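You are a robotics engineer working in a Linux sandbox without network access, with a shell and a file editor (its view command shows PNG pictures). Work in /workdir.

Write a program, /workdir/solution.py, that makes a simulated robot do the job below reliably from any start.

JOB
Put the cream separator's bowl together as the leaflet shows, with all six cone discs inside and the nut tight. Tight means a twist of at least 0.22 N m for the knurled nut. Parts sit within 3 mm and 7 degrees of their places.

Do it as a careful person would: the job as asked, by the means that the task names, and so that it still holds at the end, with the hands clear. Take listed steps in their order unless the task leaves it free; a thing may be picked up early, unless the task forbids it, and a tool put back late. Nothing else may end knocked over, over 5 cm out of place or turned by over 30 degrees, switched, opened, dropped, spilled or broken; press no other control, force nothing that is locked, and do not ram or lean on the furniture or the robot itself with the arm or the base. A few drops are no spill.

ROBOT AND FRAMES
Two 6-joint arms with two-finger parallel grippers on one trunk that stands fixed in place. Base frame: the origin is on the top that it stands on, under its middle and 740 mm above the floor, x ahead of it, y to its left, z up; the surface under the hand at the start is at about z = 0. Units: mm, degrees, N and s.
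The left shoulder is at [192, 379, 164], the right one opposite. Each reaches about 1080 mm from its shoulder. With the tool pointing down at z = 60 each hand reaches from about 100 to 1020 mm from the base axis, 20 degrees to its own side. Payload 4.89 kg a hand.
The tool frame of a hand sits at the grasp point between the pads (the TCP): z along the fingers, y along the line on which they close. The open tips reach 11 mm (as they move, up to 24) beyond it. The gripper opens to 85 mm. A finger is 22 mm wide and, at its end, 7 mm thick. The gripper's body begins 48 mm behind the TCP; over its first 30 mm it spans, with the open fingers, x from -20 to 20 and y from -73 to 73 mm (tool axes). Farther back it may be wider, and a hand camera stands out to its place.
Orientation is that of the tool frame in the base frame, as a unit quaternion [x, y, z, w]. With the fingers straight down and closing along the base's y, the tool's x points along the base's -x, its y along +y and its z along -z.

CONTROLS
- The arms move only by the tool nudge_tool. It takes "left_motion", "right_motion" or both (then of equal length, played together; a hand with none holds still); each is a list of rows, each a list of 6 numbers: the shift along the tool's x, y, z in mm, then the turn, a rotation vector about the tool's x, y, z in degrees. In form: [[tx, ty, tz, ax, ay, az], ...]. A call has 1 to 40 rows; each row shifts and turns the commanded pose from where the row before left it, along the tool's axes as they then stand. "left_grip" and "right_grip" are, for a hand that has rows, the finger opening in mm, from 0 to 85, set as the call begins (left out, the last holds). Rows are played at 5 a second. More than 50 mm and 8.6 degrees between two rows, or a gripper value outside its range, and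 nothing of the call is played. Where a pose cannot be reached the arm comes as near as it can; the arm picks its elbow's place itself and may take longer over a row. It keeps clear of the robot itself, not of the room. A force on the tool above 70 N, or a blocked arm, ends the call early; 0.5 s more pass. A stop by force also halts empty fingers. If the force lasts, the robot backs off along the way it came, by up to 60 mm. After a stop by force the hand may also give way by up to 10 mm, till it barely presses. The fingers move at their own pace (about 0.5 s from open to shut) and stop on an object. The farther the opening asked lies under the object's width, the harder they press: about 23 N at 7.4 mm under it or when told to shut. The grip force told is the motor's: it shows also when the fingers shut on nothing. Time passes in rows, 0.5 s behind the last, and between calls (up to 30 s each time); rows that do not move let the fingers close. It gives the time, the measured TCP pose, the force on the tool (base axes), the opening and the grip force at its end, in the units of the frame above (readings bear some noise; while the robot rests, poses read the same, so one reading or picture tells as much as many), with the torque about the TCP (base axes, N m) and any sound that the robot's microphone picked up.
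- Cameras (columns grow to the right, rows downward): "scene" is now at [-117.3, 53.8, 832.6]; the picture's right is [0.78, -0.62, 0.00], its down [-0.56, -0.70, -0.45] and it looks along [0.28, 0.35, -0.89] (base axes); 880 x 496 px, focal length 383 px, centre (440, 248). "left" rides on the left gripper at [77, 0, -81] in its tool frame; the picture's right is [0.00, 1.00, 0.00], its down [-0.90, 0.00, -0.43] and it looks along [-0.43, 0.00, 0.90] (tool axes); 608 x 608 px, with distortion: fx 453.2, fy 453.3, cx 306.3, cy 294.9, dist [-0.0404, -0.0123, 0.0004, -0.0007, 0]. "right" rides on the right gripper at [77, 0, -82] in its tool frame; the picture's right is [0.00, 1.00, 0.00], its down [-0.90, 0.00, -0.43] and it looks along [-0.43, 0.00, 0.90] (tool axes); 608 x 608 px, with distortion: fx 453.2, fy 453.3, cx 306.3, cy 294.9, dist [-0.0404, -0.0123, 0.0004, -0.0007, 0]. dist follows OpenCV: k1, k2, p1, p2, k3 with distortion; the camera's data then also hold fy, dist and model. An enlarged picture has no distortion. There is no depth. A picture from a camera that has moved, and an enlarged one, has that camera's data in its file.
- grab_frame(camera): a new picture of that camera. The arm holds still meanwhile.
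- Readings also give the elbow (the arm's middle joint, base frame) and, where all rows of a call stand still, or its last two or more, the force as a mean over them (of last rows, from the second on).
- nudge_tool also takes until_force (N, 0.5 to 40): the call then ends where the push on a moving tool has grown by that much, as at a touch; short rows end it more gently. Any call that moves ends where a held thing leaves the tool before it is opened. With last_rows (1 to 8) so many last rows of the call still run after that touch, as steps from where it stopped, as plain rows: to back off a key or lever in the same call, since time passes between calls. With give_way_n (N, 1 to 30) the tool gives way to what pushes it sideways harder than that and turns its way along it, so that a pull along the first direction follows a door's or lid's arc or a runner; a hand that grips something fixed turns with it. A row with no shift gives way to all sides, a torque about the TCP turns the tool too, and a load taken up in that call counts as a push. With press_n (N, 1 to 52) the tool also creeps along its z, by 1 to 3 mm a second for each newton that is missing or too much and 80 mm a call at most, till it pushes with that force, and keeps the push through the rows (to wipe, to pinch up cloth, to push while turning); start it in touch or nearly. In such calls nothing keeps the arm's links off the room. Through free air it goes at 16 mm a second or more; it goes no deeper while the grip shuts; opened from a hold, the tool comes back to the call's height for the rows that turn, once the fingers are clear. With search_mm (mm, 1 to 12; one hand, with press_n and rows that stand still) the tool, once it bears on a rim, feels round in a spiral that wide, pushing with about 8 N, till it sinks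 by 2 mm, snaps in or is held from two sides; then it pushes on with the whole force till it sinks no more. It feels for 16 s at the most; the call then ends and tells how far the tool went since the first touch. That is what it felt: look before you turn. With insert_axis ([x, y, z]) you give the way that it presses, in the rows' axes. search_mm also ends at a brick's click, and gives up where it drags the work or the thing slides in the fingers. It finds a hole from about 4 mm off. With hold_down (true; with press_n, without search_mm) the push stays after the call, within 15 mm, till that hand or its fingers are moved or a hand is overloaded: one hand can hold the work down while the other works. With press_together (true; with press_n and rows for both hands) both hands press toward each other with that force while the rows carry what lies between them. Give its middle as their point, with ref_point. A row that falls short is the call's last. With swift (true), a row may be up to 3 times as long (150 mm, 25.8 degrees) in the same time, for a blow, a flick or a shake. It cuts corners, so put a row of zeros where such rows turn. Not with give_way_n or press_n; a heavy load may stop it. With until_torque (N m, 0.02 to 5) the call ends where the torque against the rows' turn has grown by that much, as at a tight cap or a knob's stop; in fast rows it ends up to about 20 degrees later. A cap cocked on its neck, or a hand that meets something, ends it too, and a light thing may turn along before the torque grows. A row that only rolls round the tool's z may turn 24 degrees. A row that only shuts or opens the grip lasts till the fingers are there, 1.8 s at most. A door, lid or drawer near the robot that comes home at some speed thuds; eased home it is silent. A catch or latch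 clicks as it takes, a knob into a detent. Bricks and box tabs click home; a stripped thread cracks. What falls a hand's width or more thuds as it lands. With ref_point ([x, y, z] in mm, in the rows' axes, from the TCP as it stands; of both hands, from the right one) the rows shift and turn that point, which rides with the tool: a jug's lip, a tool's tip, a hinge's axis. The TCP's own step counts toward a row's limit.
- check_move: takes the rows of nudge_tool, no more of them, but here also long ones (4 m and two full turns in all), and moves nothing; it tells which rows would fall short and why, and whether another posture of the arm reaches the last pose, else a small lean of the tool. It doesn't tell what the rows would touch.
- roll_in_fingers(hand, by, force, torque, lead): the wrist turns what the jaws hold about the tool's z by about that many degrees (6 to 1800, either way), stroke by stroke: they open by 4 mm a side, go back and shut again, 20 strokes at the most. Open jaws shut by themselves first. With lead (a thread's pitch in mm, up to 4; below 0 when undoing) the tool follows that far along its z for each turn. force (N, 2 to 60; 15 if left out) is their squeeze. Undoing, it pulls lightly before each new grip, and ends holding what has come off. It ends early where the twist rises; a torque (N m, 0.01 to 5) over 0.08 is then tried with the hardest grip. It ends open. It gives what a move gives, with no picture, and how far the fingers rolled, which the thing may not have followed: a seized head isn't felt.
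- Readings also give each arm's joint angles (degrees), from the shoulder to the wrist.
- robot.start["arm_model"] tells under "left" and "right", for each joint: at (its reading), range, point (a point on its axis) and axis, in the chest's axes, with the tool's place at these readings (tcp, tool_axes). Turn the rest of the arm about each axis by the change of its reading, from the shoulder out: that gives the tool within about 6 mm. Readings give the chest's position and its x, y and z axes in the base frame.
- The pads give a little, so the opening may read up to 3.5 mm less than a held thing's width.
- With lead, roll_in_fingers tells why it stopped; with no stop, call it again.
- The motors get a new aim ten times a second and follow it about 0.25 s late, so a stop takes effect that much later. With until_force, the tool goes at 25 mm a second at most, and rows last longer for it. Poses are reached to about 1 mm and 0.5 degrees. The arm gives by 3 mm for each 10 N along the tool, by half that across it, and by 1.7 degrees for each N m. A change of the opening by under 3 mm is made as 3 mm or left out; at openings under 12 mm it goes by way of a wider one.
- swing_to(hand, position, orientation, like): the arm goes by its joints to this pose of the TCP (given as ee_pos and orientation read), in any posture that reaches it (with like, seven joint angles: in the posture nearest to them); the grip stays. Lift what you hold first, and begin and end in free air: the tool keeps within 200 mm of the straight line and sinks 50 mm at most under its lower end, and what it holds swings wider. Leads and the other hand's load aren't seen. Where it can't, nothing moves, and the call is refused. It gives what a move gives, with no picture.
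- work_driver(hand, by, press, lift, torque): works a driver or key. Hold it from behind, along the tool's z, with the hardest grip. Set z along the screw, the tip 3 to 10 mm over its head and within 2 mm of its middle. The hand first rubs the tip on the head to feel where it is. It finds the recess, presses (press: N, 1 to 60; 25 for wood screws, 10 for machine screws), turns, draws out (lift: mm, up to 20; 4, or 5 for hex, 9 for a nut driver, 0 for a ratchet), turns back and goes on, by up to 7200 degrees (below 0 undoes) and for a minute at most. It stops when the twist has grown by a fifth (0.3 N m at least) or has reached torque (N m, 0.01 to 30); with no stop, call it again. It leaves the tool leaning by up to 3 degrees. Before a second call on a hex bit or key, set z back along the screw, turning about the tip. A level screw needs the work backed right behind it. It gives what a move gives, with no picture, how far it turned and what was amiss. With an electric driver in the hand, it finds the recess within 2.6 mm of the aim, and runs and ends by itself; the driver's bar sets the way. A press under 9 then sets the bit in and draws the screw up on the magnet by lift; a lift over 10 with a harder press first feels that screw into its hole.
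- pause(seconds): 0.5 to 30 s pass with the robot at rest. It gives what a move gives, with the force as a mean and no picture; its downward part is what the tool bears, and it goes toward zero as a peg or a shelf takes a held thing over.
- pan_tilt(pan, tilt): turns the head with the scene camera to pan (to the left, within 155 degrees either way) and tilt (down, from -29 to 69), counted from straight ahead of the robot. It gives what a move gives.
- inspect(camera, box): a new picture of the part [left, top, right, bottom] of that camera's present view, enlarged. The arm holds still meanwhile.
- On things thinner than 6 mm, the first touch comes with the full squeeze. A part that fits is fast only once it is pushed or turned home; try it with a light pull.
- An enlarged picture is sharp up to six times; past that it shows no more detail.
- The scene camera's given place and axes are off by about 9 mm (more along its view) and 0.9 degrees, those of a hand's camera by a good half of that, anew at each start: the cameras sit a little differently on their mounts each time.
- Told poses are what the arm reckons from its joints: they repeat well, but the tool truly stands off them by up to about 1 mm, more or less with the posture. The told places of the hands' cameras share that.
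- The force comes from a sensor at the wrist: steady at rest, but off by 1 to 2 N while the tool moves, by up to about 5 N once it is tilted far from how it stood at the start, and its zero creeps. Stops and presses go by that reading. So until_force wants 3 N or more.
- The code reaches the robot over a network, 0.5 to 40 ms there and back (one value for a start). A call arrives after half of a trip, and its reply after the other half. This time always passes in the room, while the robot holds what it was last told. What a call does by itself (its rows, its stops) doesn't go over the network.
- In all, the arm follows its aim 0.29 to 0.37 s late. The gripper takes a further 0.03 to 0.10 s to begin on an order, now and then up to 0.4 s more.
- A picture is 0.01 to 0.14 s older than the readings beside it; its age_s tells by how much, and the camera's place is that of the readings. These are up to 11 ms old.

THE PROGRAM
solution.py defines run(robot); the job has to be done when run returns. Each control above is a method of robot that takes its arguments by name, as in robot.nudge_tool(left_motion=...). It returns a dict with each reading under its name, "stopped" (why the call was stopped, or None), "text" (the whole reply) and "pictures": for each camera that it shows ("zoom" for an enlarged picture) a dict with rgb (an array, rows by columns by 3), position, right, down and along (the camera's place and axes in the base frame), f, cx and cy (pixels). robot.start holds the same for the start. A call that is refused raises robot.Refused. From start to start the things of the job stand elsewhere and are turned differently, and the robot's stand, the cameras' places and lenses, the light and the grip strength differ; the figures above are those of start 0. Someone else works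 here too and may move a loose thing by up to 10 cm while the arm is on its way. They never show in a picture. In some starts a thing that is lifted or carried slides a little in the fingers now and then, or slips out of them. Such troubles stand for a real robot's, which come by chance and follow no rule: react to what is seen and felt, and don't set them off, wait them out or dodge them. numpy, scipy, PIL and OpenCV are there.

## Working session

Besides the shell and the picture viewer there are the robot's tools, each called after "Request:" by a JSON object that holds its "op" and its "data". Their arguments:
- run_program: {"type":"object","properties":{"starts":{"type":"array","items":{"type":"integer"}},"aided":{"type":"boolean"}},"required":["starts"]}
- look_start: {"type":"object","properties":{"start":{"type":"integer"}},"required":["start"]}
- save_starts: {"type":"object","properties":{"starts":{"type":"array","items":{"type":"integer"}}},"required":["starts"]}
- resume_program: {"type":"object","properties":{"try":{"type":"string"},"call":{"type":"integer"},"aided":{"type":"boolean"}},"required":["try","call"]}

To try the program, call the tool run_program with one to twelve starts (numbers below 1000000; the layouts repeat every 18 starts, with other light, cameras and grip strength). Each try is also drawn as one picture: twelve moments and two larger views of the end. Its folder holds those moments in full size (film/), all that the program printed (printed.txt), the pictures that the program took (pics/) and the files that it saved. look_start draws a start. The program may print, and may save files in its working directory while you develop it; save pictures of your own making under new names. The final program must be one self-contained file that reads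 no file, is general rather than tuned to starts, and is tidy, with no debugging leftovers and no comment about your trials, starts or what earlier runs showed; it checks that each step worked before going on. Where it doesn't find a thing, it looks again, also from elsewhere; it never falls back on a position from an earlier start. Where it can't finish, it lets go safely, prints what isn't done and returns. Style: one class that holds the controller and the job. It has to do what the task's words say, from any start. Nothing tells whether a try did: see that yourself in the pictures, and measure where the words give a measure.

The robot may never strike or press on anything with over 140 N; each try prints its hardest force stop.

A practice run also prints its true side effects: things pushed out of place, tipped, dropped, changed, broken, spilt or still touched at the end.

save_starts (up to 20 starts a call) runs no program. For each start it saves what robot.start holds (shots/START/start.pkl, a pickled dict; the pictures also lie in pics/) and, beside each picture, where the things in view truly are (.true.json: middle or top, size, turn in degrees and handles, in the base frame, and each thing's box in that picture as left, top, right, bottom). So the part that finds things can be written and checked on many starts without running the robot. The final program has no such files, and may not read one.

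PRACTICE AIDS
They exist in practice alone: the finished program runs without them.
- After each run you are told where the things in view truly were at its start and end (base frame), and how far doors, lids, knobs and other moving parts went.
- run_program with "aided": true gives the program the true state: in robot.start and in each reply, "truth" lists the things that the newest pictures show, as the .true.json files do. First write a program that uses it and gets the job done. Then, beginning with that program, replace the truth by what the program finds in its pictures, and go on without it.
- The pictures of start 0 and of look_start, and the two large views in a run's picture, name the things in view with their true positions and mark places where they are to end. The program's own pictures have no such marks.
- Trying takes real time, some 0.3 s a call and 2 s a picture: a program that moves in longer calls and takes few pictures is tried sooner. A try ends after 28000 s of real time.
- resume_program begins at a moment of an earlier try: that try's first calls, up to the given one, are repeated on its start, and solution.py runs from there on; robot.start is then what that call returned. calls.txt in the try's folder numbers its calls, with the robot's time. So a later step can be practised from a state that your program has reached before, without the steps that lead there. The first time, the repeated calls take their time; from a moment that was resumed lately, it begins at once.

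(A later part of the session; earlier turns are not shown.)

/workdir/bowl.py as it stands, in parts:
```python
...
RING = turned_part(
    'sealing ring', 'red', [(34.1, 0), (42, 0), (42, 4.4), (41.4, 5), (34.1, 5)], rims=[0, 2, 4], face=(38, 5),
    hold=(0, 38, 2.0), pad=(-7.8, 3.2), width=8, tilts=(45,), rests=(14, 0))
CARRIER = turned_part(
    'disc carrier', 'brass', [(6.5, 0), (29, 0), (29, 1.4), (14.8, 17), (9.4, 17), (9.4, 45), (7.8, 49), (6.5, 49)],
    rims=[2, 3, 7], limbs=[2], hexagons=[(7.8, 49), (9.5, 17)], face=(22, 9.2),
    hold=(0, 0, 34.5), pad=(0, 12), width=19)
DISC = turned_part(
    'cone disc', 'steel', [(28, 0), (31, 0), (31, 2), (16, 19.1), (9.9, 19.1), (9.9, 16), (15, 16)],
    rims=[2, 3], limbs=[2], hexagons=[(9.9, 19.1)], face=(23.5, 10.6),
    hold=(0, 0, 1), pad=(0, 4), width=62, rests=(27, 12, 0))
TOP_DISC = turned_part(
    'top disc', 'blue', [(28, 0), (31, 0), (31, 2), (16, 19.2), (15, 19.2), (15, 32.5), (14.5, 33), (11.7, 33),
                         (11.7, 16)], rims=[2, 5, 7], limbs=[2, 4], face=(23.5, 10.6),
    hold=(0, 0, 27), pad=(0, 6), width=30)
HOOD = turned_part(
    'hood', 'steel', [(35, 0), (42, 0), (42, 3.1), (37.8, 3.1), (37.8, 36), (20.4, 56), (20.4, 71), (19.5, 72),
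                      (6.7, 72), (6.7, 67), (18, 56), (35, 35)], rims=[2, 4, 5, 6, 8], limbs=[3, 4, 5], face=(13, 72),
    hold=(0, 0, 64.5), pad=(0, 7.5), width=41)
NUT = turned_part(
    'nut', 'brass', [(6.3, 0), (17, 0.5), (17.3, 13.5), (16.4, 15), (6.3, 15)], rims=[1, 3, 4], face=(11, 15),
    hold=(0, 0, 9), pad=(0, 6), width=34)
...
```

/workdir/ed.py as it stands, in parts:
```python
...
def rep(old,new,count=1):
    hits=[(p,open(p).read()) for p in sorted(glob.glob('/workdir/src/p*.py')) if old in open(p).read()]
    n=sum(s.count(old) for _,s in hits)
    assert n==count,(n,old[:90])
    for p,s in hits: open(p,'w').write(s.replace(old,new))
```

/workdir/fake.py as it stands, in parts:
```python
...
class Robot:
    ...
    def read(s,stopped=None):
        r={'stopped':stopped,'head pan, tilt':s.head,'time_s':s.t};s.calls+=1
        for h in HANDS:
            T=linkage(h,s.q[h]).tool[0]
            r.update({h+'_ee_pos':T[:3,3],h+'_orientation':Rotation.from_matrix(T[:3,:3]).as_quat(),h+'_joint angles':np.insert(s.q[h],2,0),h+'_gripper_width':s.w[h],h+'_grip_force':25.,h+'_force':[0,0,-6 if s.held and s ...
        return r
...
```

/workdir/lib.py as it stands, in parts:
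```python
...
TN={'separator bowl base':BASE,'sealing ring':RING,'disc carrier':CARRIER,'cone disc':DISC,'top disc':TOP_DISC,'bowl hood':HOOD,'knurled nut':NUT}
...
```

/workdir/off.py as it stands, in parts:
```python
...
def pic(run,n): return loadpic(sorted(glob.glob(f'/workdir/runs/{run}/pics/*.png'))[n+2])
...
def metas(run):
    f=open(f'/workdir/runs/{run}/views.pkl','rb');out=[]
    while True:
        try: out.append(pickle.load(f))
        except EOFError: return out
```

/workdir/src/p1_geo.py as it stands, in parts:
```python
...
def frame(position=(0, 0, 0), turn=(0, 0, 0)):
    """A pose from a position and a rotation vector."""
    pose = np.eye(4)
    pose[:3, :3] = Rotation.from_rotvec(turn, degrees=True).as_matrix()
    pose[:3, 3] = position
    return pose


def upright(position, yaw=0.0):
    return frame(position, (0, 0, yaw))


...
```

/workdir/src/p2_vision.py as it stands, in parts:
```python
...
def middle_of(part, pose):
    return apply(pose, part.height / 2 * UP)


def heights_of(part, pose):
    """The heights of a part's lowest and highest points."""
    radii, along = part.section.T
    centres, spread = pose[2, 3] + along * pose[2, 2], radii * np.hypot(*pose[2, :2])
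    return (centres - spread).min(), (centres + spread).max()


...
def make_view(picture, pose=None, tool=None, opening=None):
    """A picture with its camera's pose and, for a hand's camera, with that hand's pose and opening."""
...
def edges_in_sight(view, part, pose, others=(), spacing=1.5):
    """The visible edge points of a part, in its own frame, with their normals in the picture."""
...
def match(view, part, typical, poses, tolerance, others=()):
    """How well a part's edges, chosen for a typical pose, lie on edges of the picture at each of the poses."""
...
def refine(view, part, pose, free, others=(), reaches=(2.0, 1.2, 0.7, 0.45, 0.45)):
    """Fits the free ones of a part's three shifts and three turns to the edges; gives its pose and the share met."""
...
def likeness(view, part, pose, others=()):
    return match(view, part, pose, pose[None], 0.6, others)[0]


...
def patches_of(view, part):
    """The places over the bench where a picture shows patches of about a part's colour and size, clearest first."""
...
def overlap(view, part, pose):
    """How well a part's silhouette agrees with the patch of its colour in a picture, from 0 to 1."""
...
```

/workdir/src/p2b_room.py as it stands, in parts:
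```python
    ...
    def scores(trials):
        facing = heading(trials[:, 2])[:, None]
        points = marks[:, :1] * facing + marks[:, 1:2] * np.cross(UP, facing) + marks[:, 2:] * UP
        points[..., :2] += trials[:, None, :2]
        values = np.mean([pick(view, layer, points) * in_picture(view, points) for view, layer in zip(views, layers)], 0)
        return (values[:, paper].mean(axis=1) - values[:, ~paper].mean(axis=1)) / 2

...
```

```bash
cd /workdir; cat debug.py; cat fake.py; cat allfake.sh; cat exp.py; cat ed.py
```

```text
# ======================================================================= development wrapper (aided runs only)
import time as _time, traceback as _tb
np.set_printoptions(precision=1,suppress=True,linewidth=200)
_TN={'separator bowl base':'base','bowl hood':'hood','knurled nut':'nut'}
_log=open('log.txt','w')
def log(*a): print(*a,file=_log,flush=True)
class Dbg(BowlAssembler):
    n=0;truth=[];npic=0
    def call(s,control,**a):
        t0=_time.time();r=super().call(control,**a);s.n+=1;dt=_time.time()-t0
        if control in('inspect','grab_frame'): s.truth=r.get('truth') or [];s.npic+=1;log(f"  #{s.n} pic{s.npic} ({dt:.0f}) {a['camera']} {a.get('box') if a['camera']=='scene' else ''}")
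        elif control=='nudge_tool':
            h='left' if 'left_motion' in a else 'right'
            log(f"  #{s.n} t{r['time_s']} ({dt:.0f}) {h[0]} rows{len(a[h+'_motion'])}",{k:v for k,v in a.items() if 'motion' not in k and 'grip' not in k} or '',r[h+'_ee_pos'],s.joints(h).round(),'F',r[h+'_force'],'Tz',r[h+'_wrist_torque'][2],'w',r[h+'_gripper_width'],r[h+'_grip_force'],(r['stopped'] or '').replace('stopped in ','').replace('the force on the tool changed by as much as was asked','TOUCH').split('; the commanded')[0][:130],[l[:150] for l in r['text'].split('\n') if not l.startswith(('left','right','chest','head','time_s','stopped','truth'))] or '')
        else: log(f"  #{s.n}",control,a if control!='swing_to' else np.array(a['like']).round(),r['stopped'])
        return r
    def cmp(s,tag,part,pose):
        ts=[t for t in s.truth if _TN.get(t['name'],t['name'])==part.name]
        c=apply(pose,part.height/2*UP)
        if not ts: log(tag,part.name,pose[:3,3],'no truth');return
        t=min(ts,key=lambda t:np.linalg.norm(c-t['centre']))
        log(tag,part.name,pose[:3,3],f"lean {lean_of(pose):.1f} yaw {yaw_of(pose):.1f} | err",c-t['centre'],'tilt',t['tilt'],f"dyaw {wrap(yaw_of(pose)-t['yaw'],60):.1f}" if part.hexagons and part.name!='base' else '')
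    def take_note(s,v):
        super().take_note(v);log('NOTE',' '.join(f'{t.part.name.split()[0][:4]}({t.pose[0,3]:.0f},{t.pose[1,3]:.0f},{t.pose[2,3]:.0f}){t.score:.2f}' for t in s.things),'missing',[p.name for p in s.missing()])
    def locate(s,h,v,t): super().locate(h,v,t);s.cmp('LOCATE',t.part,t.pose)
    def measure_load(s,v):
        old=s.load.pose;super().measure_load(v);d=inverse(old)@s.load.pose;s.cmp(f'LOAD moved {d[:3,3]} {turn_of(d)}',s.load.part,v.tool@s.load.pose)
    def measure_bowl(s,v):
        super().measure_bowl(v);s.cmp('BOWL',s.bowl.part,s.bowl.pose)
        for t in s.truth:
            if t['name']=='disc carrier' and 2<=s.done<8: log('   carrier dyaw',round(wrap(yaw_of(s.bowl.pose)-t['yaw'],60),1))
    def calibrate(s,h):
        log('CALIBRATE',h);super().calibrate(h);d=inverse(CAMERA_MOUNT)@s.mounts[h];log('MOUNT',d[:3,3],turn_of(d).round(2).tolist())
    def take(s,h,t): log('TAKE',h,t.part.name,t.pose[:3,3]);super().take(h,t)
    def plan(s,h,g,shun_other):
        t0=_time.time();p=super().plan(h,g,shun_other)
        if p is None or len(p)>2 or shun_other: log('PLAN',h,shun_other,None if p is None else p.round().astype(int).tolist(),'%.1fs'%(_time.time()-t0))
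        return p
    def find_last_part(s,h,part,foot):
        try:
            r=super().find_last_part(h,part,foot);s.cmp(f'SEAT {r[1]} want {foot:.1f}',part,r[0]);return r
        finally: log('ONBOWL',[(t['name'][:9],t['foot_top_z'][0],t['tilt']) for t in s.truth if s.bowl and np.hypot(*(np.array(t['centre'][:2])-s.bowl.pose[:2,3]))<30])
    def do_step(s,*a):
        log(f'STEP {s.done+1} {a[0].name} call {s.n}')
        try: super().do_step(*a)
        except RuntimeError as e: log('TROUBLE',e,'| truth',[(t['name'][:9],t['centre'],t['tilt']) for t in s.truth]);print(f'[call {s.n}]',end=' ');raise
_fit=fit
def fit(view,part,*a,**k):
    p,sup=_fit(view,part,*a,**k);log(f'      fit {part.name} {p[:3,3]} lean {lean_of(p):.1f} sup {sup:.2f} like {likeness(view,part,p,a[2] if len(a)>2 else ()):.2f}');return p,sup
_sm=solve_mount
def solve_mount(*a):
    r=_sm(*a);log('   solve err %.2f'%r[2],r[1]);return r
import pickle as _pk,resource as _rs
_mv=make_view;_views=open('views.pkl','wb')
def make_view(p,*a):
    v=_mv(p,*a);_pk.dump(dict(n=D.npic,pose=v.pose,f=v.f,centre=v.centre,tool=v.tool,opening=v.opening,truth=D.truth,step=D.done,load=D.load and (D.load.part.name,D.load.pose)),_views);_views.flush();return v
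def run(robot):
    global D
    t0=_time.time();d=D=Dbg(robot)
    try: d.run()
    except Exception: _tb.print_exc(file=_log);print(_tb.format_exc()[-600:])
    print(f"calls {d.n} pics {d.npic} sim {d.reading['time_s']} real {_time.time()-t0:.0f} cpu {_time.process_time():.0f} mem {_rs.getrusage(0).ru_maxrss//1024}");_log.close()
"""kinematic stand-in for the simulator: tests planning only. usage: fake.py seed layout..."""
import sys,pickle,glob,os,time,traceback
os.environ['OMP_NUM_THREADS']=os.environ['OPENBLAS_NUM_THREADS']='1'
exec(compile(''.join(open(f'/workdir/src/{f}.py').read() for f in ('p1_geo','p2_vision','p2b_room','p3_arm','p4_job')),'bowl','exec'))
np.set_printoptions(precision=0,suppress=True,linewidth=200)
TN={'separator bowl base':BASE,'sealing ring':RING,'disc carrier':CARRIER,'cone disc':DISC,'top disc':TOP_DISC,'bowl hood':HOOD,'knurled nut':NUT}
DATA={int(f.split('start')[1].split('/')[0])%18:f for f in glob.glob('/workdir/runs/01[78]_*/data.pkl')}
V=os.environ.get('V')
class Robot:
    class Refused(Exception): pass
    def __init__(s,layout,seed):
        s.d=pickle.load(open(DATA[layout],'rb'));s.rng=np.random.default_rng(seed*100+layout);st=s.d['start'];s.seed=seed
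        tr=dict(enumerate(pickle.load(open('/workdir/layouts.pkl','rb'))[layout]))
        s.obj=[Record(part=TN[t['name']],pose=upright((*t['centre'][:2],TN[t['name']].rests[0]),t['yaw'] if TN[t['name']].hexagons else 0)) for t in tr.values() if t['name'] in TN]
        assert len(s.obj)==12,len(s.obj)
        s.base=next(o for o in s.obj if o.part is BASE);s.on=[]
        s.q={h:np.delete(st[h+'_joint angles'],2) for h in HANDS};s.w={h:85. for h in HANDS};s.held=None;s.head=(0,0);s.t=0;s.calls=0
        s.cmd={h:linkage(h,s.q[h]).tool[0] for h in HANDS};s.start=s.read();s.turned=0;s.events=[];s.moves=list(s.rng.uniform(10,500,2 if seed else 0))
    def read(s,stopped=None):
        r={'stopped':stopped,'head pan, tilt':s.head,'time_s':s.t};s.calls+=1
        for h in HANDS:
            T=linkage(h,s.q[h]).tool[0]
            r.update({h+'_ee_pos':T[:3,3],h+'_orientation':Rotation.from_matrix(T[:3,:3]).as_quat(),h+'_joint angles':np.insert(s.q[h],2,0),h+'_gripper_width':s.w[h],h+'_grip_force':25.,h+'_force':[0,0,-6 if s.held and s.held[1].part is NUT else 0],h+'_wrist_torque':[0,0,.4*(s.w[h]<40)]})
        return r
    def someone(s):
        if not s.moves or s.t<min(s.moves): return
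        tools=[linkage(h,s.q[h]).tool[0] for h in HANDS]
        loose=[o for o in s.obj if all(o is not x for x in s.on) and o.part not in(DISC,RING) and all(np.linalg.norm(t[:3,3]-o.pose[:3,3])>230 for t in tools)]
        loose+=[o for o in loose if o is s.base]*2
        if not loose: return
        s.moves.remove(min(s.moves));o=loose[s.rng.integers(len(loose))];c=s.ctl
        for _ in range(100):
            p=o.pose[:3,3]+s.rng.uniform(50,100)*heading(s.rng.uniform(0,360))
            cyl=[k for x in s.obj if x is not o and all(x is not y for y in s.on) for k in cylinders_round(x.part,x.pose)]+c.fixtures+MAST_FOOT+COLUMN['left']+COLUMN['right']
            if gap_to_cylinders(p[None],cyl)[0]>o.part.radius+12 and gap_to_leaflet(p[None],c.leaflet)[0]>o.part.radius+12 and c.on_bench(p[None],60)[0]:
                d=frame(p-o.pose[:3,3]);s.events.append(f'{o.part.name}{o.pose[:2,3]}->{p[:2]}@{c.done}')
                for x in [o]+(s.on if o is s.base else []): x.pose=d@x.pose
                return
    def pan_tilt(s,pan,tilt): s.head=(pan,tilt);s.t+=1;return s.read()
    def wide(s): return s.d['wide'][HEAD_POSES.index(s.head)]
    def grab_frame(s,camera): return {**s.read(),'pictures':{'scene':s.wide()}}
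    def inspect(s,camera,box):
        s.t+=1
        if camera=='scene': w=s.wide();p={**w,'rgb':None,'size':np.array([box[2]-box[0],box[3]-box[1]]),'cx':w['cx']-box[0],'cy':w['cy']-box[1],'head':True}
        else: p=dict(rgb=None,size=np.array([608,608]),f=453.,cx=304,cy=304,head=False,hand=camera)
        return {**s.read(),'pictures':{'zoom':p}}
    def swing_to(s,hand,position,orientation,like):
        s.q[hand]=np.delete(like,2);s.cmd[hand]=linkage(hand,s.q[hand]).tool[0];s.t+=1.1;s.carry(hand);return s.read()
    def carry(s,h):
        if s.held and s.held[0]==h:
            new=s.cmd[h]@s.held[2]
            if s.held[1] is s.base:
                for x in s.on: x.pose=new@inverse(s.base.pose)@x.pose
            s.held[1].pose=new
    def nudge_tool(s,**a):
        h='left' if 'left_motion' in a else 'right';g=a[h+'_grip'];T=s.cmd[h];s.t+=.5+.2*len(a[h+'_motion']);s.someone()
        if g==0 and s.w[h]>0 and not(s.held and s.held[0]==h):
            near=[o for o in s.obj if all(o is not x for x in s.on[:10]) and apart(o.pose,T)<(50 if o.part is RING else 22) and T[2,3]<o.pose[2,3]+o.part.height+30]
            o=max(near,key=lambda o:o.pose[2,3]) if near else None
            s.w[h]=o.part.width if o else 0.
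            if o and all(o is not x for x in s.on): s.held=(h,o,inverse(T)@o.pose)
        elif g>0:
            s.w[h]=g
            if s.held and s.held[0]==h:
                o=s.held[1];s.held=None
                if o is not s.base and apart(o.pose,s.base.pose)<3: o.pose=upright((*s.base.pose[:2,3],STEPS[len(s.on)][1]+10*(o.part is NUT)),yaw_of(o.pose));s.on.append(o)
                else: o.pose=upright((*o.pose[:2,3],0),yaw_of(o.pose))
        for row in a[h+'_motion']:
            row=np.array(row);assert np.linalg.norm(row[:3])<=50 and np.linalg.norm(row[3:])<=24
            T=T@frame(row[:3],row[3:]);stop=None
            if s.held and s.held[0]==h and 'until_force' in a:
                o=s.held[1];p=T@s.held[2]
                floor=(THREAD_TOP if o.part is NUT else STEPS[len(s.on)][1]) if o is not s.base and apart(p,s.base.pose)<3 else 0
                if p[2,3]<floor: T=raised(T,floor-p[2,3]);stop='touch'
            if 'until_torque' in a:
                s.turned+=row[5];s.on[-1].pose[2,3]=max(91,101-s.turned/180)
                if s.turned>1800: stop='torque'
            q=joints_for(h,T)
            if not np.isfinite(q).all(): s.events.append('UNREACHABLE');stop='short';break
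            q[5]=s.q[h][5]+wrap(q[5]-s.q[h][5]);q[3]=s.q[h][3]+wrap(q[3]-s.q[h][3])
            if abs(q-s.q[h]).max()>40: s.events.append(f'JUMP{s.q[h]}{q}')
            if abs(q[5])>172: s.events.append(f'SPIN{q}')
            s.q[h]=q;s.cmd[h]=T;s.carry(h)
            if stop: break
        if V: print('   ',h[0],len(a[h+'_motion']),s.cmd[h][:3,3],s.q[h],s.w[h])
        return s.read(stop)
real_make_view=make_view
def make_view(p,pose=None,tool=None,opening=None):
    if p['rgb'] is not None: return real_make_view(p)
    if pose is None: pose=np.eye(4);pose[:3]=np.c_[p['right'],p['down'],p['along'],p['position']]
    return Record(size=p['size'],pose=pose,f=p['f'],centre=np.array([p['cx'],p['cy']]),tool=tool,opening=opening,head=p['head'],hand=p.get('hand'))
def real(part):
    if any(part is b for b in BOWLS) or part.name=='base': return [R.base]
    return [o for o in R.obj if o.part is part]
def visible(view,part,pose,share=.6):
    pts=apply(pose,part.radius*heading(np.arange(0,360,30)))
    ok=in_sight(view,pts,[]) & ~R.ctl.hidden(view.pose[:3,3],pts+10*UP,HANDS if view.head else [OTHER[view.hand]])
    return ok.mean()>share
def detect(view,parts):
    out=[]
    for part in parts:
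        for o in real(part):
            ext=np.vstack([part.radius*heading(np.arange(0,360,45)),part.height*UP])
            if all(o is not x for x in R.on) and o.pose[2,3]<30 and in_picture(view,apply(o.pose,ext)).all() and visible(view,part,o.pose):
                out.append(Record(part=part,pose=frame(R.err if view.head else (0,0,0))@o.pose,score=.8+.1*(not view.head)))
    return out
def fit(view,part,guess,spread,others=(),pivot=None):
    o=min(real(part),key=lambda o:np.linalg.norm(o.pose[:3,3]-guess[:3,3]))
    return (o.pose.copy(),.9) if apart(o.pose,guess)<spread[0]+4 else (guess,.2)
def likeness(view,part,pose,others=()):
    o=min(real(part),key=lambda o:np.linalg.norm(o.pose[:3,3]-pose[:3,3]))
    return .9 if np.linalg.norm(o.pose[:3,3]-pose[:3,3])<1 and visible(view,part,pose,.35) else .1
class Ctl(BowlAssembler):
    def survey(s):
        f=f'/tmp/survey{L}.pkl'
        if not os.path.exists(f):
            super().survey();pickle.dump((s.sides,s.leaflet,[Record(size=v.size,pose=v.pose,f=v.f,centre=v.centre) for v in s.head_views]),open(f,'wb'))
        s.sides,s.leaflet,s.head_views=pickle.load(open(f,'rb'))
    def take(s,h,t):
        s.log.append(h[0].upper()+':'+t.part.name.split()[0][:4]);V and print('TAKE',h,t.part.name,t.pose[:3,3]);super().take(h,t)
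    def put_down(s,h,sites): a=s.tool(h);super().put_down(h,sites);s.log.append(f'{a[:2,3]}->{s.things[-1].pose[:2,3]}')
    def plan(s,h,g,shun_other):
        p=super().plan(h,g,shun_other)
        if V: print('PLAN',h,shun_other,s.joints(h),g,None if p is None else len(p))
        return p
    def look_from_elsewhere(s,*a): s.log.append('?');return super().look_from_elsewhere(*a)
if __name__=='__main__':
  seed=int(sys.argv[1])
  for L in (map(int,sys.argv[2:]) if sys.argv[2:] else range(18)):
    R=Robot(L,seed);R.err=np.r_[R.rng.normal(0,9,2),0];c=R.ctl=Ctl(R);c.log=[];t0=time.time()
    try: c.run()
    except Exception: traceback.print_exc()
    print(f'== L{L} seed{seed} done {c.done} sim {R.t:.0f} calls {R.calls} cpu {time.time()-t0:.0f}',' '.join(c.log),R.events,flush=True)
#!/bin/bash
cd /workdir; (for s in "$@"; do python3 fake.py $s 0 1 2 3 4 5 6 7 8; done > /tmp/f0.txt 2>&1 & for s in "$@"; do python3 fake.py $s 9 10 11 12 13 14 15 16 17; done > /tmp/f1.txt 2>&1; wait); cat /tmp/f0.txt /tmp/f1.txt | grep -v "^The bowl is\|^Not done" | uniq -c | sed 's/^ *//; s/cone/c/g' | cut -c1-260
class Dbg(Dbg):
    def run(s):
        s.survey();s.search();rng=np.random.default_rng(int(abs(s.bowl.pose[0,3])*100))
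        for part in (TOP_DISC,NUT,CARRIER,DISC,RING,HOOD):
            try:
                hands=s.serving_hands(part);hand,thing=s.hand_for(s.all_of(part),hands) or s.hand_for(s.all_of(part),HANDS)
                s.take(hand,thing);way=s.way_to_seat(hand,20)
                off=rng.uniform(8,part.radius+4) if rng.random()<.6 else rng.uniform(part.radius+6,60)
                s.travel(hand,frame(off*unit(way[0][:3,3]-way[1][:3,3]))@way[1])
                s.let_go(hand)
                s.look_at(hand,raised(s.bowl.pose,70));s.look_at(hand,raised(s.bowl.pose,90),range(60,301,30))
                t=min((t for t in s.truth if _TN.get(t['name'],t['name'])==part.name),key=lambda t:np.hypot(*(t['centre'][:2]-s.bowl.pose[:2,3])),default=None)
                print(part.name,'off %.0f'%off,t and (np.round(t['centre']-s.bowl.pose[:3,3]).tolist(),t['tilt']))
            except Exception as e: print(part.name,repr(e));s.load=None
        for h in HANDS: s.park(h,(s.bowl.pose[None,:3,3]+200*UP,np.array([250.])))
        for head,view in zip(HEAD_POSES,s.head_views):
            c=project(view,s.bowl.pose[:3,3]);c=(c-TILE/2).clip(0,view.size-TILE).round()
            s.turn_head(*head);make_view(s.call('inspect',camera='scene',box=np.r_[c,c+TILE].astype(int).tolist())['pictures']['zoom'])
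import glob
def rep(old,new,count=1):
    hits=[(p,open(p).read()) for p in sorted(glob.glob('/workdir/src/p*.py')) if old in open(p).read()]
    n=sum(s.count(old) for _,s in hits)
    assert n==count,(n,old[:90])
    for p,s in hits: open(p,'w').write(s.replace(old,new))
```

```bash
cd /workdir; cat /tmp/f.py; echo ------; cat /tmp/g.py; echo ------; cat off.py lib.py; ls runs | tail -30; ls runs/030_start259
```

```text
import sys;sys.path.insert(0,'/workdir')
exec(open('/workdir/lib.py').read())
from off import pic,metas,sheet
import glob,os,pickle
cases=[]
for d in sorted(glob.glob('runs/029_*'))+['runs/030_start259']:
    run=os.path.basename(d)
    for m in metas(run):
        for t in m['truth']:
            if t['name'] in TN and 12<t['tilt']<(168 if TN[t['name']] in (RING,NUT) else 181) and t['centre'][2]<90:
                l=(np.array(t['centre'])-m['pose'][:3,3])@m['pose'][:3,:3];u=l[:2]/l[2]*m['f']+m['centre']
                if l[2]>0 and (u>30).all() and (u<2*m['centre']-30).all() and m['n']>3: cases.append((run,m['n'],t['name'],t['tilt'],u,l[2],m['tool'] is None))
pickle.dump(cases,open('/tmp/cases.pkl','wb'))
import collections
print(collections.Counter((c[0][-3:],c[2],c[3],c[6]) for c in cases))
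seen=collections.Counter();ims=[]
for run,n,name,tilt,u,dist,head in cases:
    k=(run,name,tilt//4,head);seen[k]+=1
    if seen[k]>1: continue
    p=pic(run,n);v=make_view(p);r=int(60*v.f/dist)
    def crop(im): return cv2.resize(cv2.getRectSubPix(im,(2*r,2*r),tuple(map(float,u))),(130,130),interpolation=cv2.INTER_AREA)
    a=crop(v.image.clip(0,255).astype(np.uint8)[:,:,::-1].copy());cv2.putText(a,f'{name[:5]}{tilt}',(0,10),0,.4,(0,255,0))
    b=crop(could_be(v,TN[name],v.smooth).astype(np.uint8)*255)
    ims.append(np.vstack([a,b[:,:,None].repeat(3,2)]))
sheet(ims,'pics/l.png',12)
------
import sys;sys.path.insert(0,'/workdir')
exec(open('/workdir/lib.py').read())
from off import pic,metas,sheet
import glob,os,pickle,collections,time
cases=pickle.load(open('/tmp/cases.pkl','rb'));seen=collections.Counter();ims=[];M={}
for run,n,name,tilt,u,dist,head in cases:
    if name[:4] not in sys.argv[1].split(','): continue
    k=(run,name,tilt//4,head);seen[k]+=1
    if seen[k] not in (1,3,6): continue
    M.setdefault(run,metas(run));m=[m for m in M[run] if m['n']==n][0]
    t=min((t for t in m['truth'] if t['name']==name and t['tilt']==tilt),key=lambda t:0)
    v=make_view(pic(run,n),m['pose'],m['tool'],m['opening']);part=TN[name];t0=time.time()
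    P=patches_of(v,part);d=np.linalg.norm(project(v,P)-u,axis=1)*dist/v.f
    if not len(d) or d.min()>45: print(run[-3:],n,name,tilt,'no patch');continue
    f=fit_any_way(v,part,P[d.argmin()]);lean=lean_of(f.pose);e=middle_of(part,f.pose)-t['centre']
    dl=lean-tilt if not part.reversible else min(lean,180-lean)-min(tilt,180-tilt)
    print(run[-3:],n,name[:6],tilt,'HEAD' if head else f'd{dist:.0f}',f'rank{d.argmin()} off{d.min():.0f} score {f.score:.2f} like {likeness(v,part,f.pose):.2f} dlean {dl:.0f}',e.round(),f'{time.time()-t0:.1f}s')
    r=int(60*v.f/dist);a=cv2.resize(cv2.getRectSubPix(draw(v,part,f.pose,r=20),(2*r,2*r),tuple(map(float,u))),(150,150),interpolation=cv2.INTER_AREA);cv2.putText(a,f'{run[-3:]} {n} {f.score:.2f}',(0,10),0,.4,(0,255,255));ims.append(a)
sheet(ims,'pics/l.png',10)
------
import json,glob,cv2,numpy as np
np.set_printoptions(precision=2,suppress=True,linewidth=200)
def loadpic(f):
    f=f[:-4] if f.endswith('.png') else f
    j=json.load(open(f+'.json'));j['rgb']=cv2.imread(f+'.png')[:,:,::-1].copy();return j
def draw(V,view,body,pose,others=(),img=None,col=(0,255,0)):
    if img is None: img=view.image.clip(0,255).astype(np.uint8)[:,:,::-1].copy()
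    P,N=V.edges_in_sight(view,body,pose,others)
    for u in V.project(view,V.apply(pose,P)): cv2.circle(img,tuple(np.rint(u*16).astype(int).tolist()),18,col,-1,cv2.LINE_AA,4)
    return img
def sheet(ims,out,cols,size=None):
    if size: ims=[cv2.resize(i,(size,int(size*i.shape[0]/i.shape[1])),interpolation=cv2.INTER_AREA) for i in ims]
    h=max(i.shape[0] for i in ims);w=max(i.shape[1] for i in ims)
    W=np.zeros((h*((len(ims)+cols-1)//cols),w*cols,3),np.uint8)
    for k,i in enumerate(ims): W[h*(k//cols):h*(k//cols)+i.shape[0],w*(k%cols):w*(k%cols)+i.shape[1]]=i
    cv2.imwrite(out,W)
def pic(run,n): return loadpic(sorted(glob.glob(f'/workdir/runs/{run}/pics/*.png'))[n+2])
import pickle
def metas(run):
    f=open(f'/workdir/runs/{run}/views.pkl','rb');out=[]
    while True:
        try: out.append(pickle.load(f))
        except EOFError: return out
for f in ('p1_geo','p2_vision','p2b_room','p3_arm'): exec(compile(open(f'/workdir/src/{f}.py').read(),f,'exec'))
KEY=dict(base=BASE,ring=RING,carrier=CARRIER,disc=DISC,top=TOP_DISC,hood=HOOD,nut=NUT)
np.set_printoptions(precision=2,suppress=True,linewidth=200)
def draw(view,part,pose,others=(),img=None,col=(0,255,0),r=18):
    if img is None: img=view.image.clip(0,255).astype(np.uint8)[:,:,::-1].copy()
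    P,N=edges_in_sight(view,part,pose,others)
    for u in project(view,apply(pose,P)): cv2.circle(img,tuple(np.rint(u*16).astype(int).tolist()),r,col,-1,cv2.LINE_AA,4)
    return img
TN={'separator bowl base':BASE,'sealing ring':RING,'disc carrier':CARRIER,'cone disc':DISC,'top disc':TOP_DISC,'bowl hood':HOOD,'knurled nut':NUT}
def truths(tr): return [(TN[t['name']],np.array([*t['centre'][:2],t['foot_top_z'][0]]),t) for t in tr if t['name'] in TN]
026_start208
027_start211
028_start217
028_start219
028_start220
028_start221
028_start222
028_start223
028_start224
028_start225
028_start228
028_start230
028_start232
028_start233
029_start234
029_start235
029_start236
029_start239
029_start244
029_start245
029_start246
029_start249
030_start256
030_start257
030_start258
030_start259
030_start260
030_start264
030_start268
030_start269
calls.txt
film
film.png
log.txt
pics
printed.txt
solution.py
views.pkl
```

```bash
cd /workdir; cat > /tmp/e1.py <<'EOF'
import sys;sys.path.insert(0,'/workdir')
from ed import rep
rep('''def has_fallen(pose):''','''def with_all_edges(part):
    """The part with those edges too that show only when it doesn't stand upright."""
    corners = [tuple(corner) for corner in part.section if corner[0] > 0]
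    limbs = [(low, high) for low, high in zip(corners, corners[1:]) if high[1] > low[1] + 4]
    return Record(**{**vars(part), 'rims': corners, 'limbs': limbs})


def has_fallen(pose):''')
rep('''def fit_any_way(view, part, place):
    """The part as it may lie near a place, any way up, on the bench or on something: a record like detect's."""
    offsets''','''def agreement(view, part, pose):
    return (likeness(view, with_all_edges(part), pose) + overlap(view, part, pose)) / 2


def slid_to(view, pose, rise):
    """The pose slid along the camera's line of sight, so that it stands this much higher."""
    ray = pose[:3, 3] - view.pose[:3, 3]
    return frame(rise * ray / ray[2]) @ pose


def fit_any_way(view, part, place):
    """The part as it may lie near a place, any way up, on the bench or on something: a record like detect's."""
    shape = with_all_edges(part)
    offsets''')
rep('''            scores = match(view, part, poses[len(poses) // 2], poses, 2.0)
            trials.append((scores.max(), poses[scores.argmax()]))
    trials = [pose for _, pose in sorted(trials, key=lambda trial: -trial[0])[:16]]
    poses = [refine(view, part, pose, range(5), reaches=(3.0, 3.0, 2.0, 1.2, 0.7, 0.45))[0] for pose in trials]
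    found = [Record(part=part, pose=pose, score=(likeness(view, part, pose) + overlap(view, part, pose)) / 2)
             for pose in poses]
    return max(found, key=lambda thing: thing.score)
''','''            scores = match(view, shape, poses[len(poses) // 2], poses, 2.0)
            trials.append((scores.max(), poses[scores.argmax()]))
    poses = [refine(view, shape, pose, range(5), reaches=(3.0, 3.0, 2.0, 1.2, 0.7, 0.45))[0]
             for _, pose in sorted(trials, key=lambda trial: -trial[0])[:16]]
    pose = max(poses, key=lambda pose: agreement(view, part, pose))
    lowest = heights_of(part, pose)[0]
    return Record(part=part, pose=slid_to(view, pose, -lowest * (lowest < 6)), score=agreement(view, part, pose))
''')
EOF
python3 /tmp/e1.py; python3 /tmp/g.py seal,knur,top\ ,disc,cone,bowl
```

```text
234 19 top di 117 d318 rank0 off7 score 0.88 like 0.86 dlean 2 [-1.  0. -0.] 3.2s
234 22 top di 117 d273 rank0 off8 score 0.89 like 0.85 dlean 2 [-0.  1. -0.] 3.4s
234 25 top di 117 d288 rank0 off8 score 0.87 like 0.75 dlean 2 [-0.  1. -0.] 3.4s
234 28 cone d 172 d309 rank2 off24 score 0.61 like 0.53 dlean -111 [  4. -11.  17.] 3.6s
234 28 cone d 42 d316 rank2 off31 score 0.61 like 0.53 dlean 19 [-45.   9.  -0.] 3.6s
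234 31 cone disc 172 no patch
234 31 cone d 44 d298 rank5 off6 score 0.79 like 0.85 dlean -1 [-0.  1.  1.] 2.9s
234 34 cone d 180 d296 rank3 off9 score 0.88 like 0.93 dlean -0 [ 0.  0. -0.] 3.6s
234 34 cone disc 48 no patch
234 34 sealin 19 d289 rank0 off22 score 0.58 like 0.44 dlean 34 [-8.  7. 13.] 2.7s
234 34 bowl h 14 d281 rank1 off11 score 0.75 like 0.86 dlean -0 [-1.  0.  1.] 6.4s
234 38 cone d 180 HEAD rank8 off10 score 0.84 like 0.92 dlean -3 [-18.  -6.   0.] 3.2s
234 38 cone disc 48 no patch
234 38 top di 116 HEAD rank1 off10 score 0.77 like 0.67 dlean -1 [-16.  -3.   1.] 2.7s
234 38 sealin 19 HEAD rank0 off32 score 0.40 like 0.44 dlean 10 [-21.  -7.   0.] 2.4s
234 38 bowl h 14 HEAD rank2 off6 score 0.69 like 0.85 dlean 0 [-11.   1. -10.] 4.3s
235 16 top di 180 d325 rank0 off6 score 0.81 like 0.67 dlean -1 [-0.  1. -0.] 3.4s
235 19 top di 180 d309 rank0 off10 score 0.89 like 0.72 dlean -1 [-1.  1. -0.] 2.9s
235 19 knurle 90 d303 rank5 off1 score 0.71 like 0.68 dlean -1 [ 1. -0.  1.] 1.3s
235 21 knurle 90 d205 rank2 off2 score 0.72 like 0.66 dlean -0 [ 1. -0.  1.] 1.5s
235 22 cone d 46 d318 rank7 off6 score 0.71 like 0.71 dlean 3 [-10.  -9.  12.] 2.3s
235 22 disc c 123 d313 rank1 off25 score 0.47 like 0.24 dlean -25 [14.  7.  4.] 3.1s
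235 22 top di 180 d324 rank0 off8 score 0.82 like 0.55 dlean -2 [-1.  1. -0.] 2.8s
235 24 cone d 46 d208 rank3 off9 score 0.81 like 0.72 dlean -0 [0. 1. 1.] 2.9s
235 24 disc c 123 d197 rank0 off24 score 0.57 like 0.50 dlean -35 [ 8. 25.  9.] 2.9s
235 25 knurle 90 d274 rank2 off2 score 0.76 like 0.72 dlean -1 [-1. -0.  1.] 1.4s
235 26 sealin 25 d282 rank0 off11 score 0.81 like 0.48 dlean 38 [-12.   4.  19.] 1.7s
235 29 disc c 123 d235 rank1 off43 score 0.72 like 0.71 dlean 26 [11. 20. 49.] 2.8s
235 29 bowl h 29 d272 rank2 off0 score 0.65 like 0.73 dlean 0 [0. 1. 2.] 4.1s
235 30 cone d 46 d287 rank1 off8 score 0.79 like 0.69 dlean -0 [0. 0. 1.] 2.8s
235 33 cone d 46 HEAD rank11 off25 score 0.76 like 0.66 dlean -1 [20. -3. 11.] 2.6s
235 33 disc c 123 HEAD rank2 off41 score 0.49 like 0.30 dlean -35 [ 5.  5. 65.] 2.7s
235 33 top di 180 HEAD rank0 off30 score 0.90 like 0.80 dlean -3 [18. -5. 12.] 2.8s
235 33 bowl h 29 HEAD rank3 off20 score 0.65 like 0.73 dlean 5 [14. -3. 18.] 4.1s
235 33 knurle 90 HEAD rank2 off23 score 0.75 like 0.72 dlean -1 [18. -4. 11.] 1.3s
236 19 top di 94 d287 rank1 off13 score 0.77 like 0.64 dlean 0 [-1. -2. -0.] 3.5s
236 22 top di 117 d273 rank0 off9 score 0.84 like 0.86 dlean 0 [-1.  0. -0.] 4.1s
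236 24 top di 117 d284 rank0 off12 score 0.74 like 0.92 dlean 3 [44.  0. 26.] 2.2s
236 25 disc c 141 d296 rank1 off3 score 0.91 like 0.94 dlean -4 [ 2.  3. -2.] 3.1s
236 27 disc c 141 d243 rank0 off17 score 0.50 like 0.38 dlean -36 [  3. -12.   9.] 3.7s
236 28 disc carrier 113 no patch
236 28 top di 117 d250 rank0 off4 score 0.90 like 0.86 dlean 1 [-0. -0. -0.] 3.3s
236 31 disc carrier 113 no patch
236 35 disc carrier 113 no patch
239 25 disc c 113 d332 rank1 off11 score 0.69 like 0.61 dlean 6 [ 4. -2. 10.] 3.4s
239 28 cone disc 14 no patch
239 28 disc c 113 d260 rank1 off13 score 0.76 like 0.61 dlean 0 [-1. -0.  1.] 3.4s
239 30 cone disc 14 no patch
239 31 disc c 113 d333 rank7 off11 score 0.53 like 0.52 dlean 13 [26. -5. 41.] 2.6s
239 34 cone d 14 d256 rank1 off38 score 0.57 like 0.51 dlean 64 [-26. -18.  18.] 3.7s
239 34 bowl hood 129 no patch
239 38 cone d 14 HEAD rank3 off21 score 0.78 like 0.74 dlean 1 [  0. -24.  10.] 2.5s
239 38 disc c 113 HEAD rank2 off19 score 0.76 like 0.67 dlean 12 [ -3. -21.   3.] 3.2s
239 38 bowl h 129 HEAD rank2 off21 score 0.63 like 0.73 dlean -0 [ -1. -23.  12.] 4.0s
244 21 knurle 104 d374 rank1 off3 score 0.81 like 0.71 dlean 0 [-1. -0.  0.] 1.2s
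244 23 knurle 104 d304 rank2 off1 score 0.85 like 0.77 dlean 1 [-0.  1.  0.] 1.1s
244 24 disc c 113 d337 rank2 off10 score 0.59 like 0.46 dlean 13 [10. 10. 24.] 3.2s
244 27 cone d 180 d328 rank8 off8 score 0.84 like 0.98 dlean -1 [ 0.  0. -0.] 3.7s
244 27 disc c 113 d247 rank2 off9 score 0.71 like 0.69 dlean 0 [ 0. -1.  0.] 3.2s
244 28 knurle 104 d354 rank3 off2 score 0.83 like 0.69 dlean 1 [-0. -0.  0.] 1.1s
244 30 cone d 180 d291 rank2 off9 score 0.90 like 0.92 dlean -143 [-6. -3. 16.] 3.6s
244 30 disc c 113 d259 rank1 off8 score 0.70 like 0.64 dlean 0 [-0. -0.  1.] 2.9s
244 30 sealin 19 d289 rank0 off5 score 0.92 like 0.95 dlean -0 [ 2. -1. -5.] 2.0s
244 33 sealin 13 d274 rank0 off34 score 0.42 like 0.59 dlean 77 [-11.  45.  19.] 1.8s
244 33 bowl h 48 d233 rank1 off12 score 0.71 like 0.74 dlean -0 [-1.  0.  1.] 5.5s
244 34 cone d 180 d312 rank8 off11 score 0.83 like 0.83 dlean -143 [-6. -3. 16.] 3.2s
244 37 cone disc 180 no patch
244 37 sealin 13 HEAD rank0 off14 score 0.45 like 0.31 dlean 4 [  7. -10.  -8.] 1.9s
245 20 top di 117 d268 rank0 off9 score 0.84 like 0.81 dlean 0 [-0. -0. -0.] 3.2s
245 39 cone d 25 d243 rank3 off38 score 0.57 like 0.35 dlean 76 [-31. -10.  36.] 2.8s
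245 39 disc c 111 d300 rank2 off5 score 0.71 like 0.40 dlean -5 [5. 3. 3.] 3.2s
249 18 top di 117 d330 rank0 off6 score 0.71 like 0.55 dlean 11 [-10.  23.  36.] 3.5s
249 21 top di 117 d270 rank0 off2 score 0.68 like 0.56 dlean 1 [-1.  5. 12.] 3.5s
249 21 knurled nut 90 no patch
249 25 top di 117 d353 rank0 off6 score 0.72 like 0.64 dlean 1 [-7.  2. -0.] 3.5s
249 26 knurle 90 d325 rank5 off5 score 0.77 like 0.75 dlean -1 [12. -7.  8.] 1.3s
249 32 cone d 157 d323 rank9 off10 score 0.86 like 0.95 dlean 0 [ 0. -2. -0.] 2.6s
249 34 cone d 157 d326 rank3 off40 score 0.60 like 0.34 dlean -19 [10. 14. 13.] 2.4s
249 35 sealin 64 d261 rank0 off1 score 0.74 like 0.73 dlean -1 [ -6.  -1. -13.] 1.7s
249 35 knurle 90 d327 rank3 off2 score 0.74 like 0.70 dlean -0 [4. 0. 1.] 1.1s
249 38 cone d 157 d284 rank5 off11 score 0.84 like 0.96 dlean -1 [-1.  0.  0.] 2.8s
249 38 sealin 21 d267 rank0 off19 score 0.91 like 0.95 dlean -0 [-1.  1.  0.] 1.7s
249 42 cone d 157 HEAD rank7 off13 score 0.80 like 0.88 dlean 0 [ 1. -8. -0.] 2.4s
249 42 top di 117 HEAD rank1 off12 score 0.82 like 0.73 dlean 1 [ 2. -7. -0.] 2.6s
249 42 sealin 21 HEAD rank0 off7 score 0.94 like 0.95 dlean 2 [ 0. -9.  2.] 1.5s
249 42 bowl h 90 HEAD rank2 off34 score 0.60 like 0.75 dlean 7 [-1. 50. -3.] 2.8s
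249 42 knurle 90 HEAD rank2 off11 score 0.61 like 0.39 dlean -76 [ -0. -16.   6.] 1.0s
259 18 sealin 146 HEAD rank0 off18 score 0.91 like 0.91 dlean -0 [ 7. 19.  1.] 1.5s
259 24 sealin 146 d377 rank0 off11 score 0.93 like 0.95 dlean 0 [ 1. -0.  1.] 1.7s
259 29 sealin 146 d336 rank1 off22 score 0.75 like 0.82 dlean 36 [ -2. -10.  15.] 1.6s
259 40 sealing ring 146 no patch
259 43 sealin 146 d268 rank0 off7 score 0.93 like 0.92 dlean -6 [-3. -1. -3.] 1.6s
259 88 knurle 90 HEAD rank2 off17 score 0.76 like 0.68 dlean -5 [ 1. 16. 12.] 1.1s
259 92 knurle 90 d447 rank4 off3 score 0.61 like 0.62 dlean -1 [ 9. -8. 43.] 1.1s
259 98 knurle 90 d393 rank2 off2 score 0.68 like 0.66 dlean -4 [-1.  1.  9.] 1.1s
259 104 knurle 90 HEAD rank4 off17 score 0.73 like 0.63 dlean -4 [ 5. 18.  2.] 1.0s
259 113 knurle 90 d566 rank1 off12 score 0.22 like 0.00 dlean -80 [  5. -14.  -6.] 0.6s
259 131 knurle 90 HEAD rank18 off29 score 0.55 like 0.37 dlean -6 [-5. 10. 31.] 0.8s
```

View /workdir/pics/l.png

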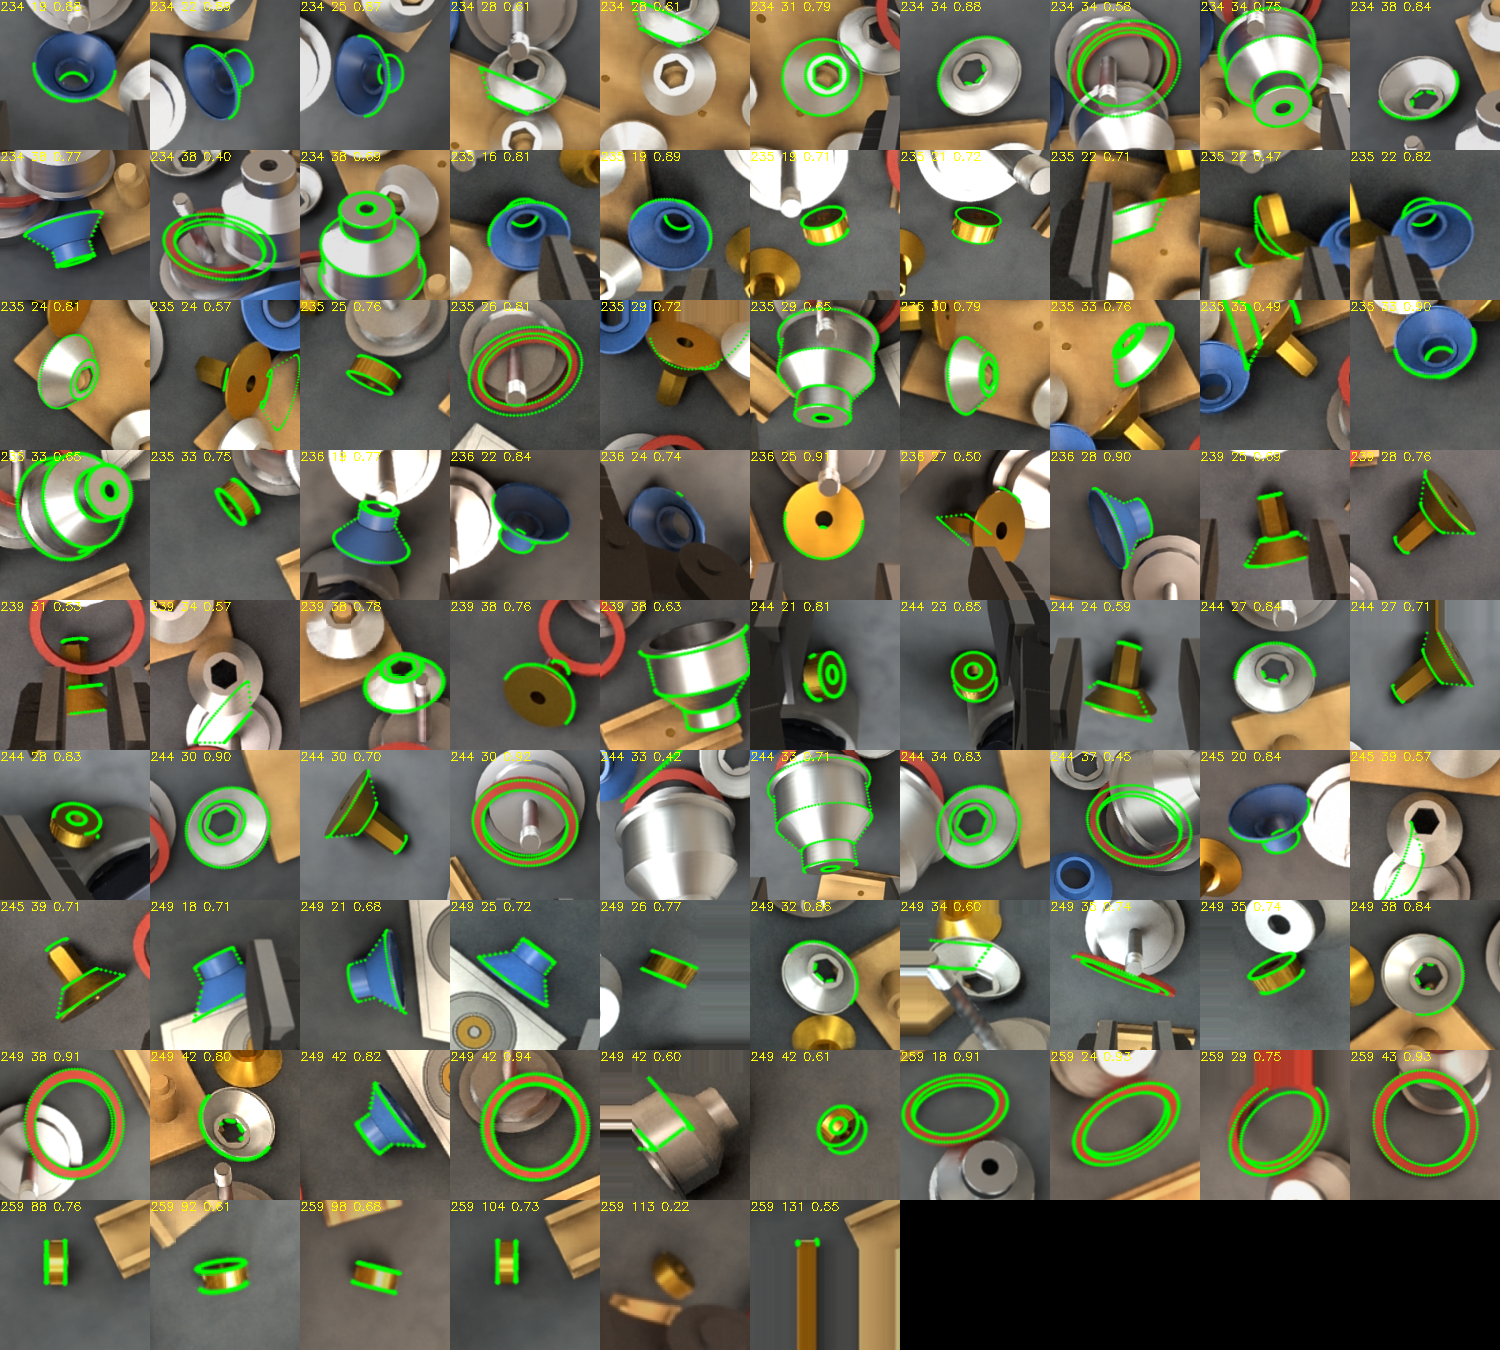

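```bash
cd /workdir; cat > /tmp/h.py <<'EOF'
# scores of any-way fits on patches where the part is NOT
import sys;sys.path.insert(0,'/workdir')
import os;os.environ['OMP_NUM_THREADS']=os.environ['OPENBLAS_NUM_THREADS']='1'
exec(open('/workdir/lib.py').read())
from off import pic,metas,sheet
import glob,pickle,collections,time
rng=np.random.default_rng(int(sys.argv[1]));out=collections.defaultdict(list);ims=[]
runs=[os.path.basename(d) for d in sorted(glob.glob('runs/030_*'))];t0=time.time()
while time.time()-t0<400:
    run=rng.choice(runs);M=[m for m in metas(run) if m['n']>3 and not m['load']]
    M=[m for m in M if m['tool'] is None] if rng.random()<.3 else M
    m=M[rng.integers(len(M))];v=make_view(pic(run,m['n']),m['pose'],m['tool'],m['opening'])
    for part in (RING,CARRIER,TOP_DISC,HOOD,NUT,DISC):
        same=[np.array(t['centre']) for t in m['truth'] if t['name'] in TN and (TN[t['name']].colour==part.colour)]
        P=[p for p in patches_of(v,part) if all(np.linalg.norm((p-c)[:2])>50 for c in same)][:2]
        for p in P:
            f=fit_any_way(v,part,p)
            if any(np.linalg.norm((middle_of(part,f.pose)-c)[:2])<40 for c in same): continue
            n=len(edges_in_sight(v,with_all_edges(part),f.pose)[0])
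            out[part.name].append((round(f.score,2),round(likeness(v,with_all_edges(part),f.pose),2),n,run[-3:],m['n']))
for k,x in out.items(): print(k,len(x),sorted(x)[::-1][:5])
EOF
(python3 /tmp/h.py 0 > /tmp/h0.txt & python3 /tmp/h.py 1 > /tmp/h1.txt; wait); cat /tmp/h0.txt /tmp/h1.txt | sed 's/np.float64//g; s/np.str_//g'
```

```text
top disc 17 [((0.91), (0.92), 41, '268', 11), ((0.86), (0.87), 52, '258', 4), ((0.78), (0.88), 120, '256', 44), ((0.76), (0.95), 87, '259', 163), ((0.76), (0.88), 80, '259', 6)]
hood 43 [((0.87), (0.95), 61, '256', 57), ((0.84), (0.89), 325, '256', 44), ((0.83), (0.87), 327, '256', 62), ((0.82), (0.81), 328, '256', 17), ((0.79), (0.74), 271, '259', 6)]
cone disc 44 [((0.92), (0.98), 150, '264', 35), ((0.89), (0.96), 28, '256', 57), ((0.77), (0.77), 271, '259', 163), ((0.7), (0.74), 159, '256', 44), ((0.7), (0.56), 178, '256', 57)]
disc carrier 41 [((0.97), (0.97), 23, '269', 8), ((0.88), (0.98), 3, '257', 48), ((0.88), (0.91), 85, '259', 230), ((0.83), (0.76), 221, '259', 6), ((0.79), (0.78), 60, '264', 30)]
nut 42 [((0.94), (0.96), 33, '269', 8), ((0.83), (0.81), 69, '258', 11), ((0.8), (0.95), 13, '259', 230), ((0.75), (0.9), 232, '259', 163), ((0.74), (0.87), 19, '264', 30)]
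sealing ring 1 [((0.56), (0.73), 151, '268', 12)]
disc carrier 42 [((0.97), (0.97), 23, '269', 8), ((0.93), (0.87), 52, '259', 12), ((0.81), (0.76), 187, '256', 10), ((0.8), (0.97), 38, '259', 153), ((0.79), (0.65), 192, '258', 9)]
top disc 22 [((0.74), (0.75), 342, '259', 125), ((0.73), (0.56), 176, '259', 153), ((0.68), (0.62), 206, '259', 125), ((0.63), (0.74), 198, '258', 9), ((0.6), (0.51), 281, '256', 6)]
hood 39 [((0.86), (0.82), 182, '264', 11), ((0.84), (0.8), 248, '264', 59), ((0.82), (0.81), 328, '256', 17), ((0.82), (0.8), 133, '257', 18), ((0.79), (0.77), 155, '259', 153)]
nut 42 [((0.94), (0.96), 33, '269', 8), ((0.87), (0.87), 37, '256', 6), ((0.85), (0.94), 166, '268', 9), ((0.78), (0.72), 95, '259', 12), ((0.72), (0.69), 117, '268', 20)]
cone disc 41 [((0.87), (0.96), 171, '268', 9), ((0.86), (0.83), 62, '257', 18), ((0.81), (0.94), 21, '258', 56), ((0.8), (0.79), 201, '256', 10), ((0.79), (0.79), 105, '268', 20)]
```

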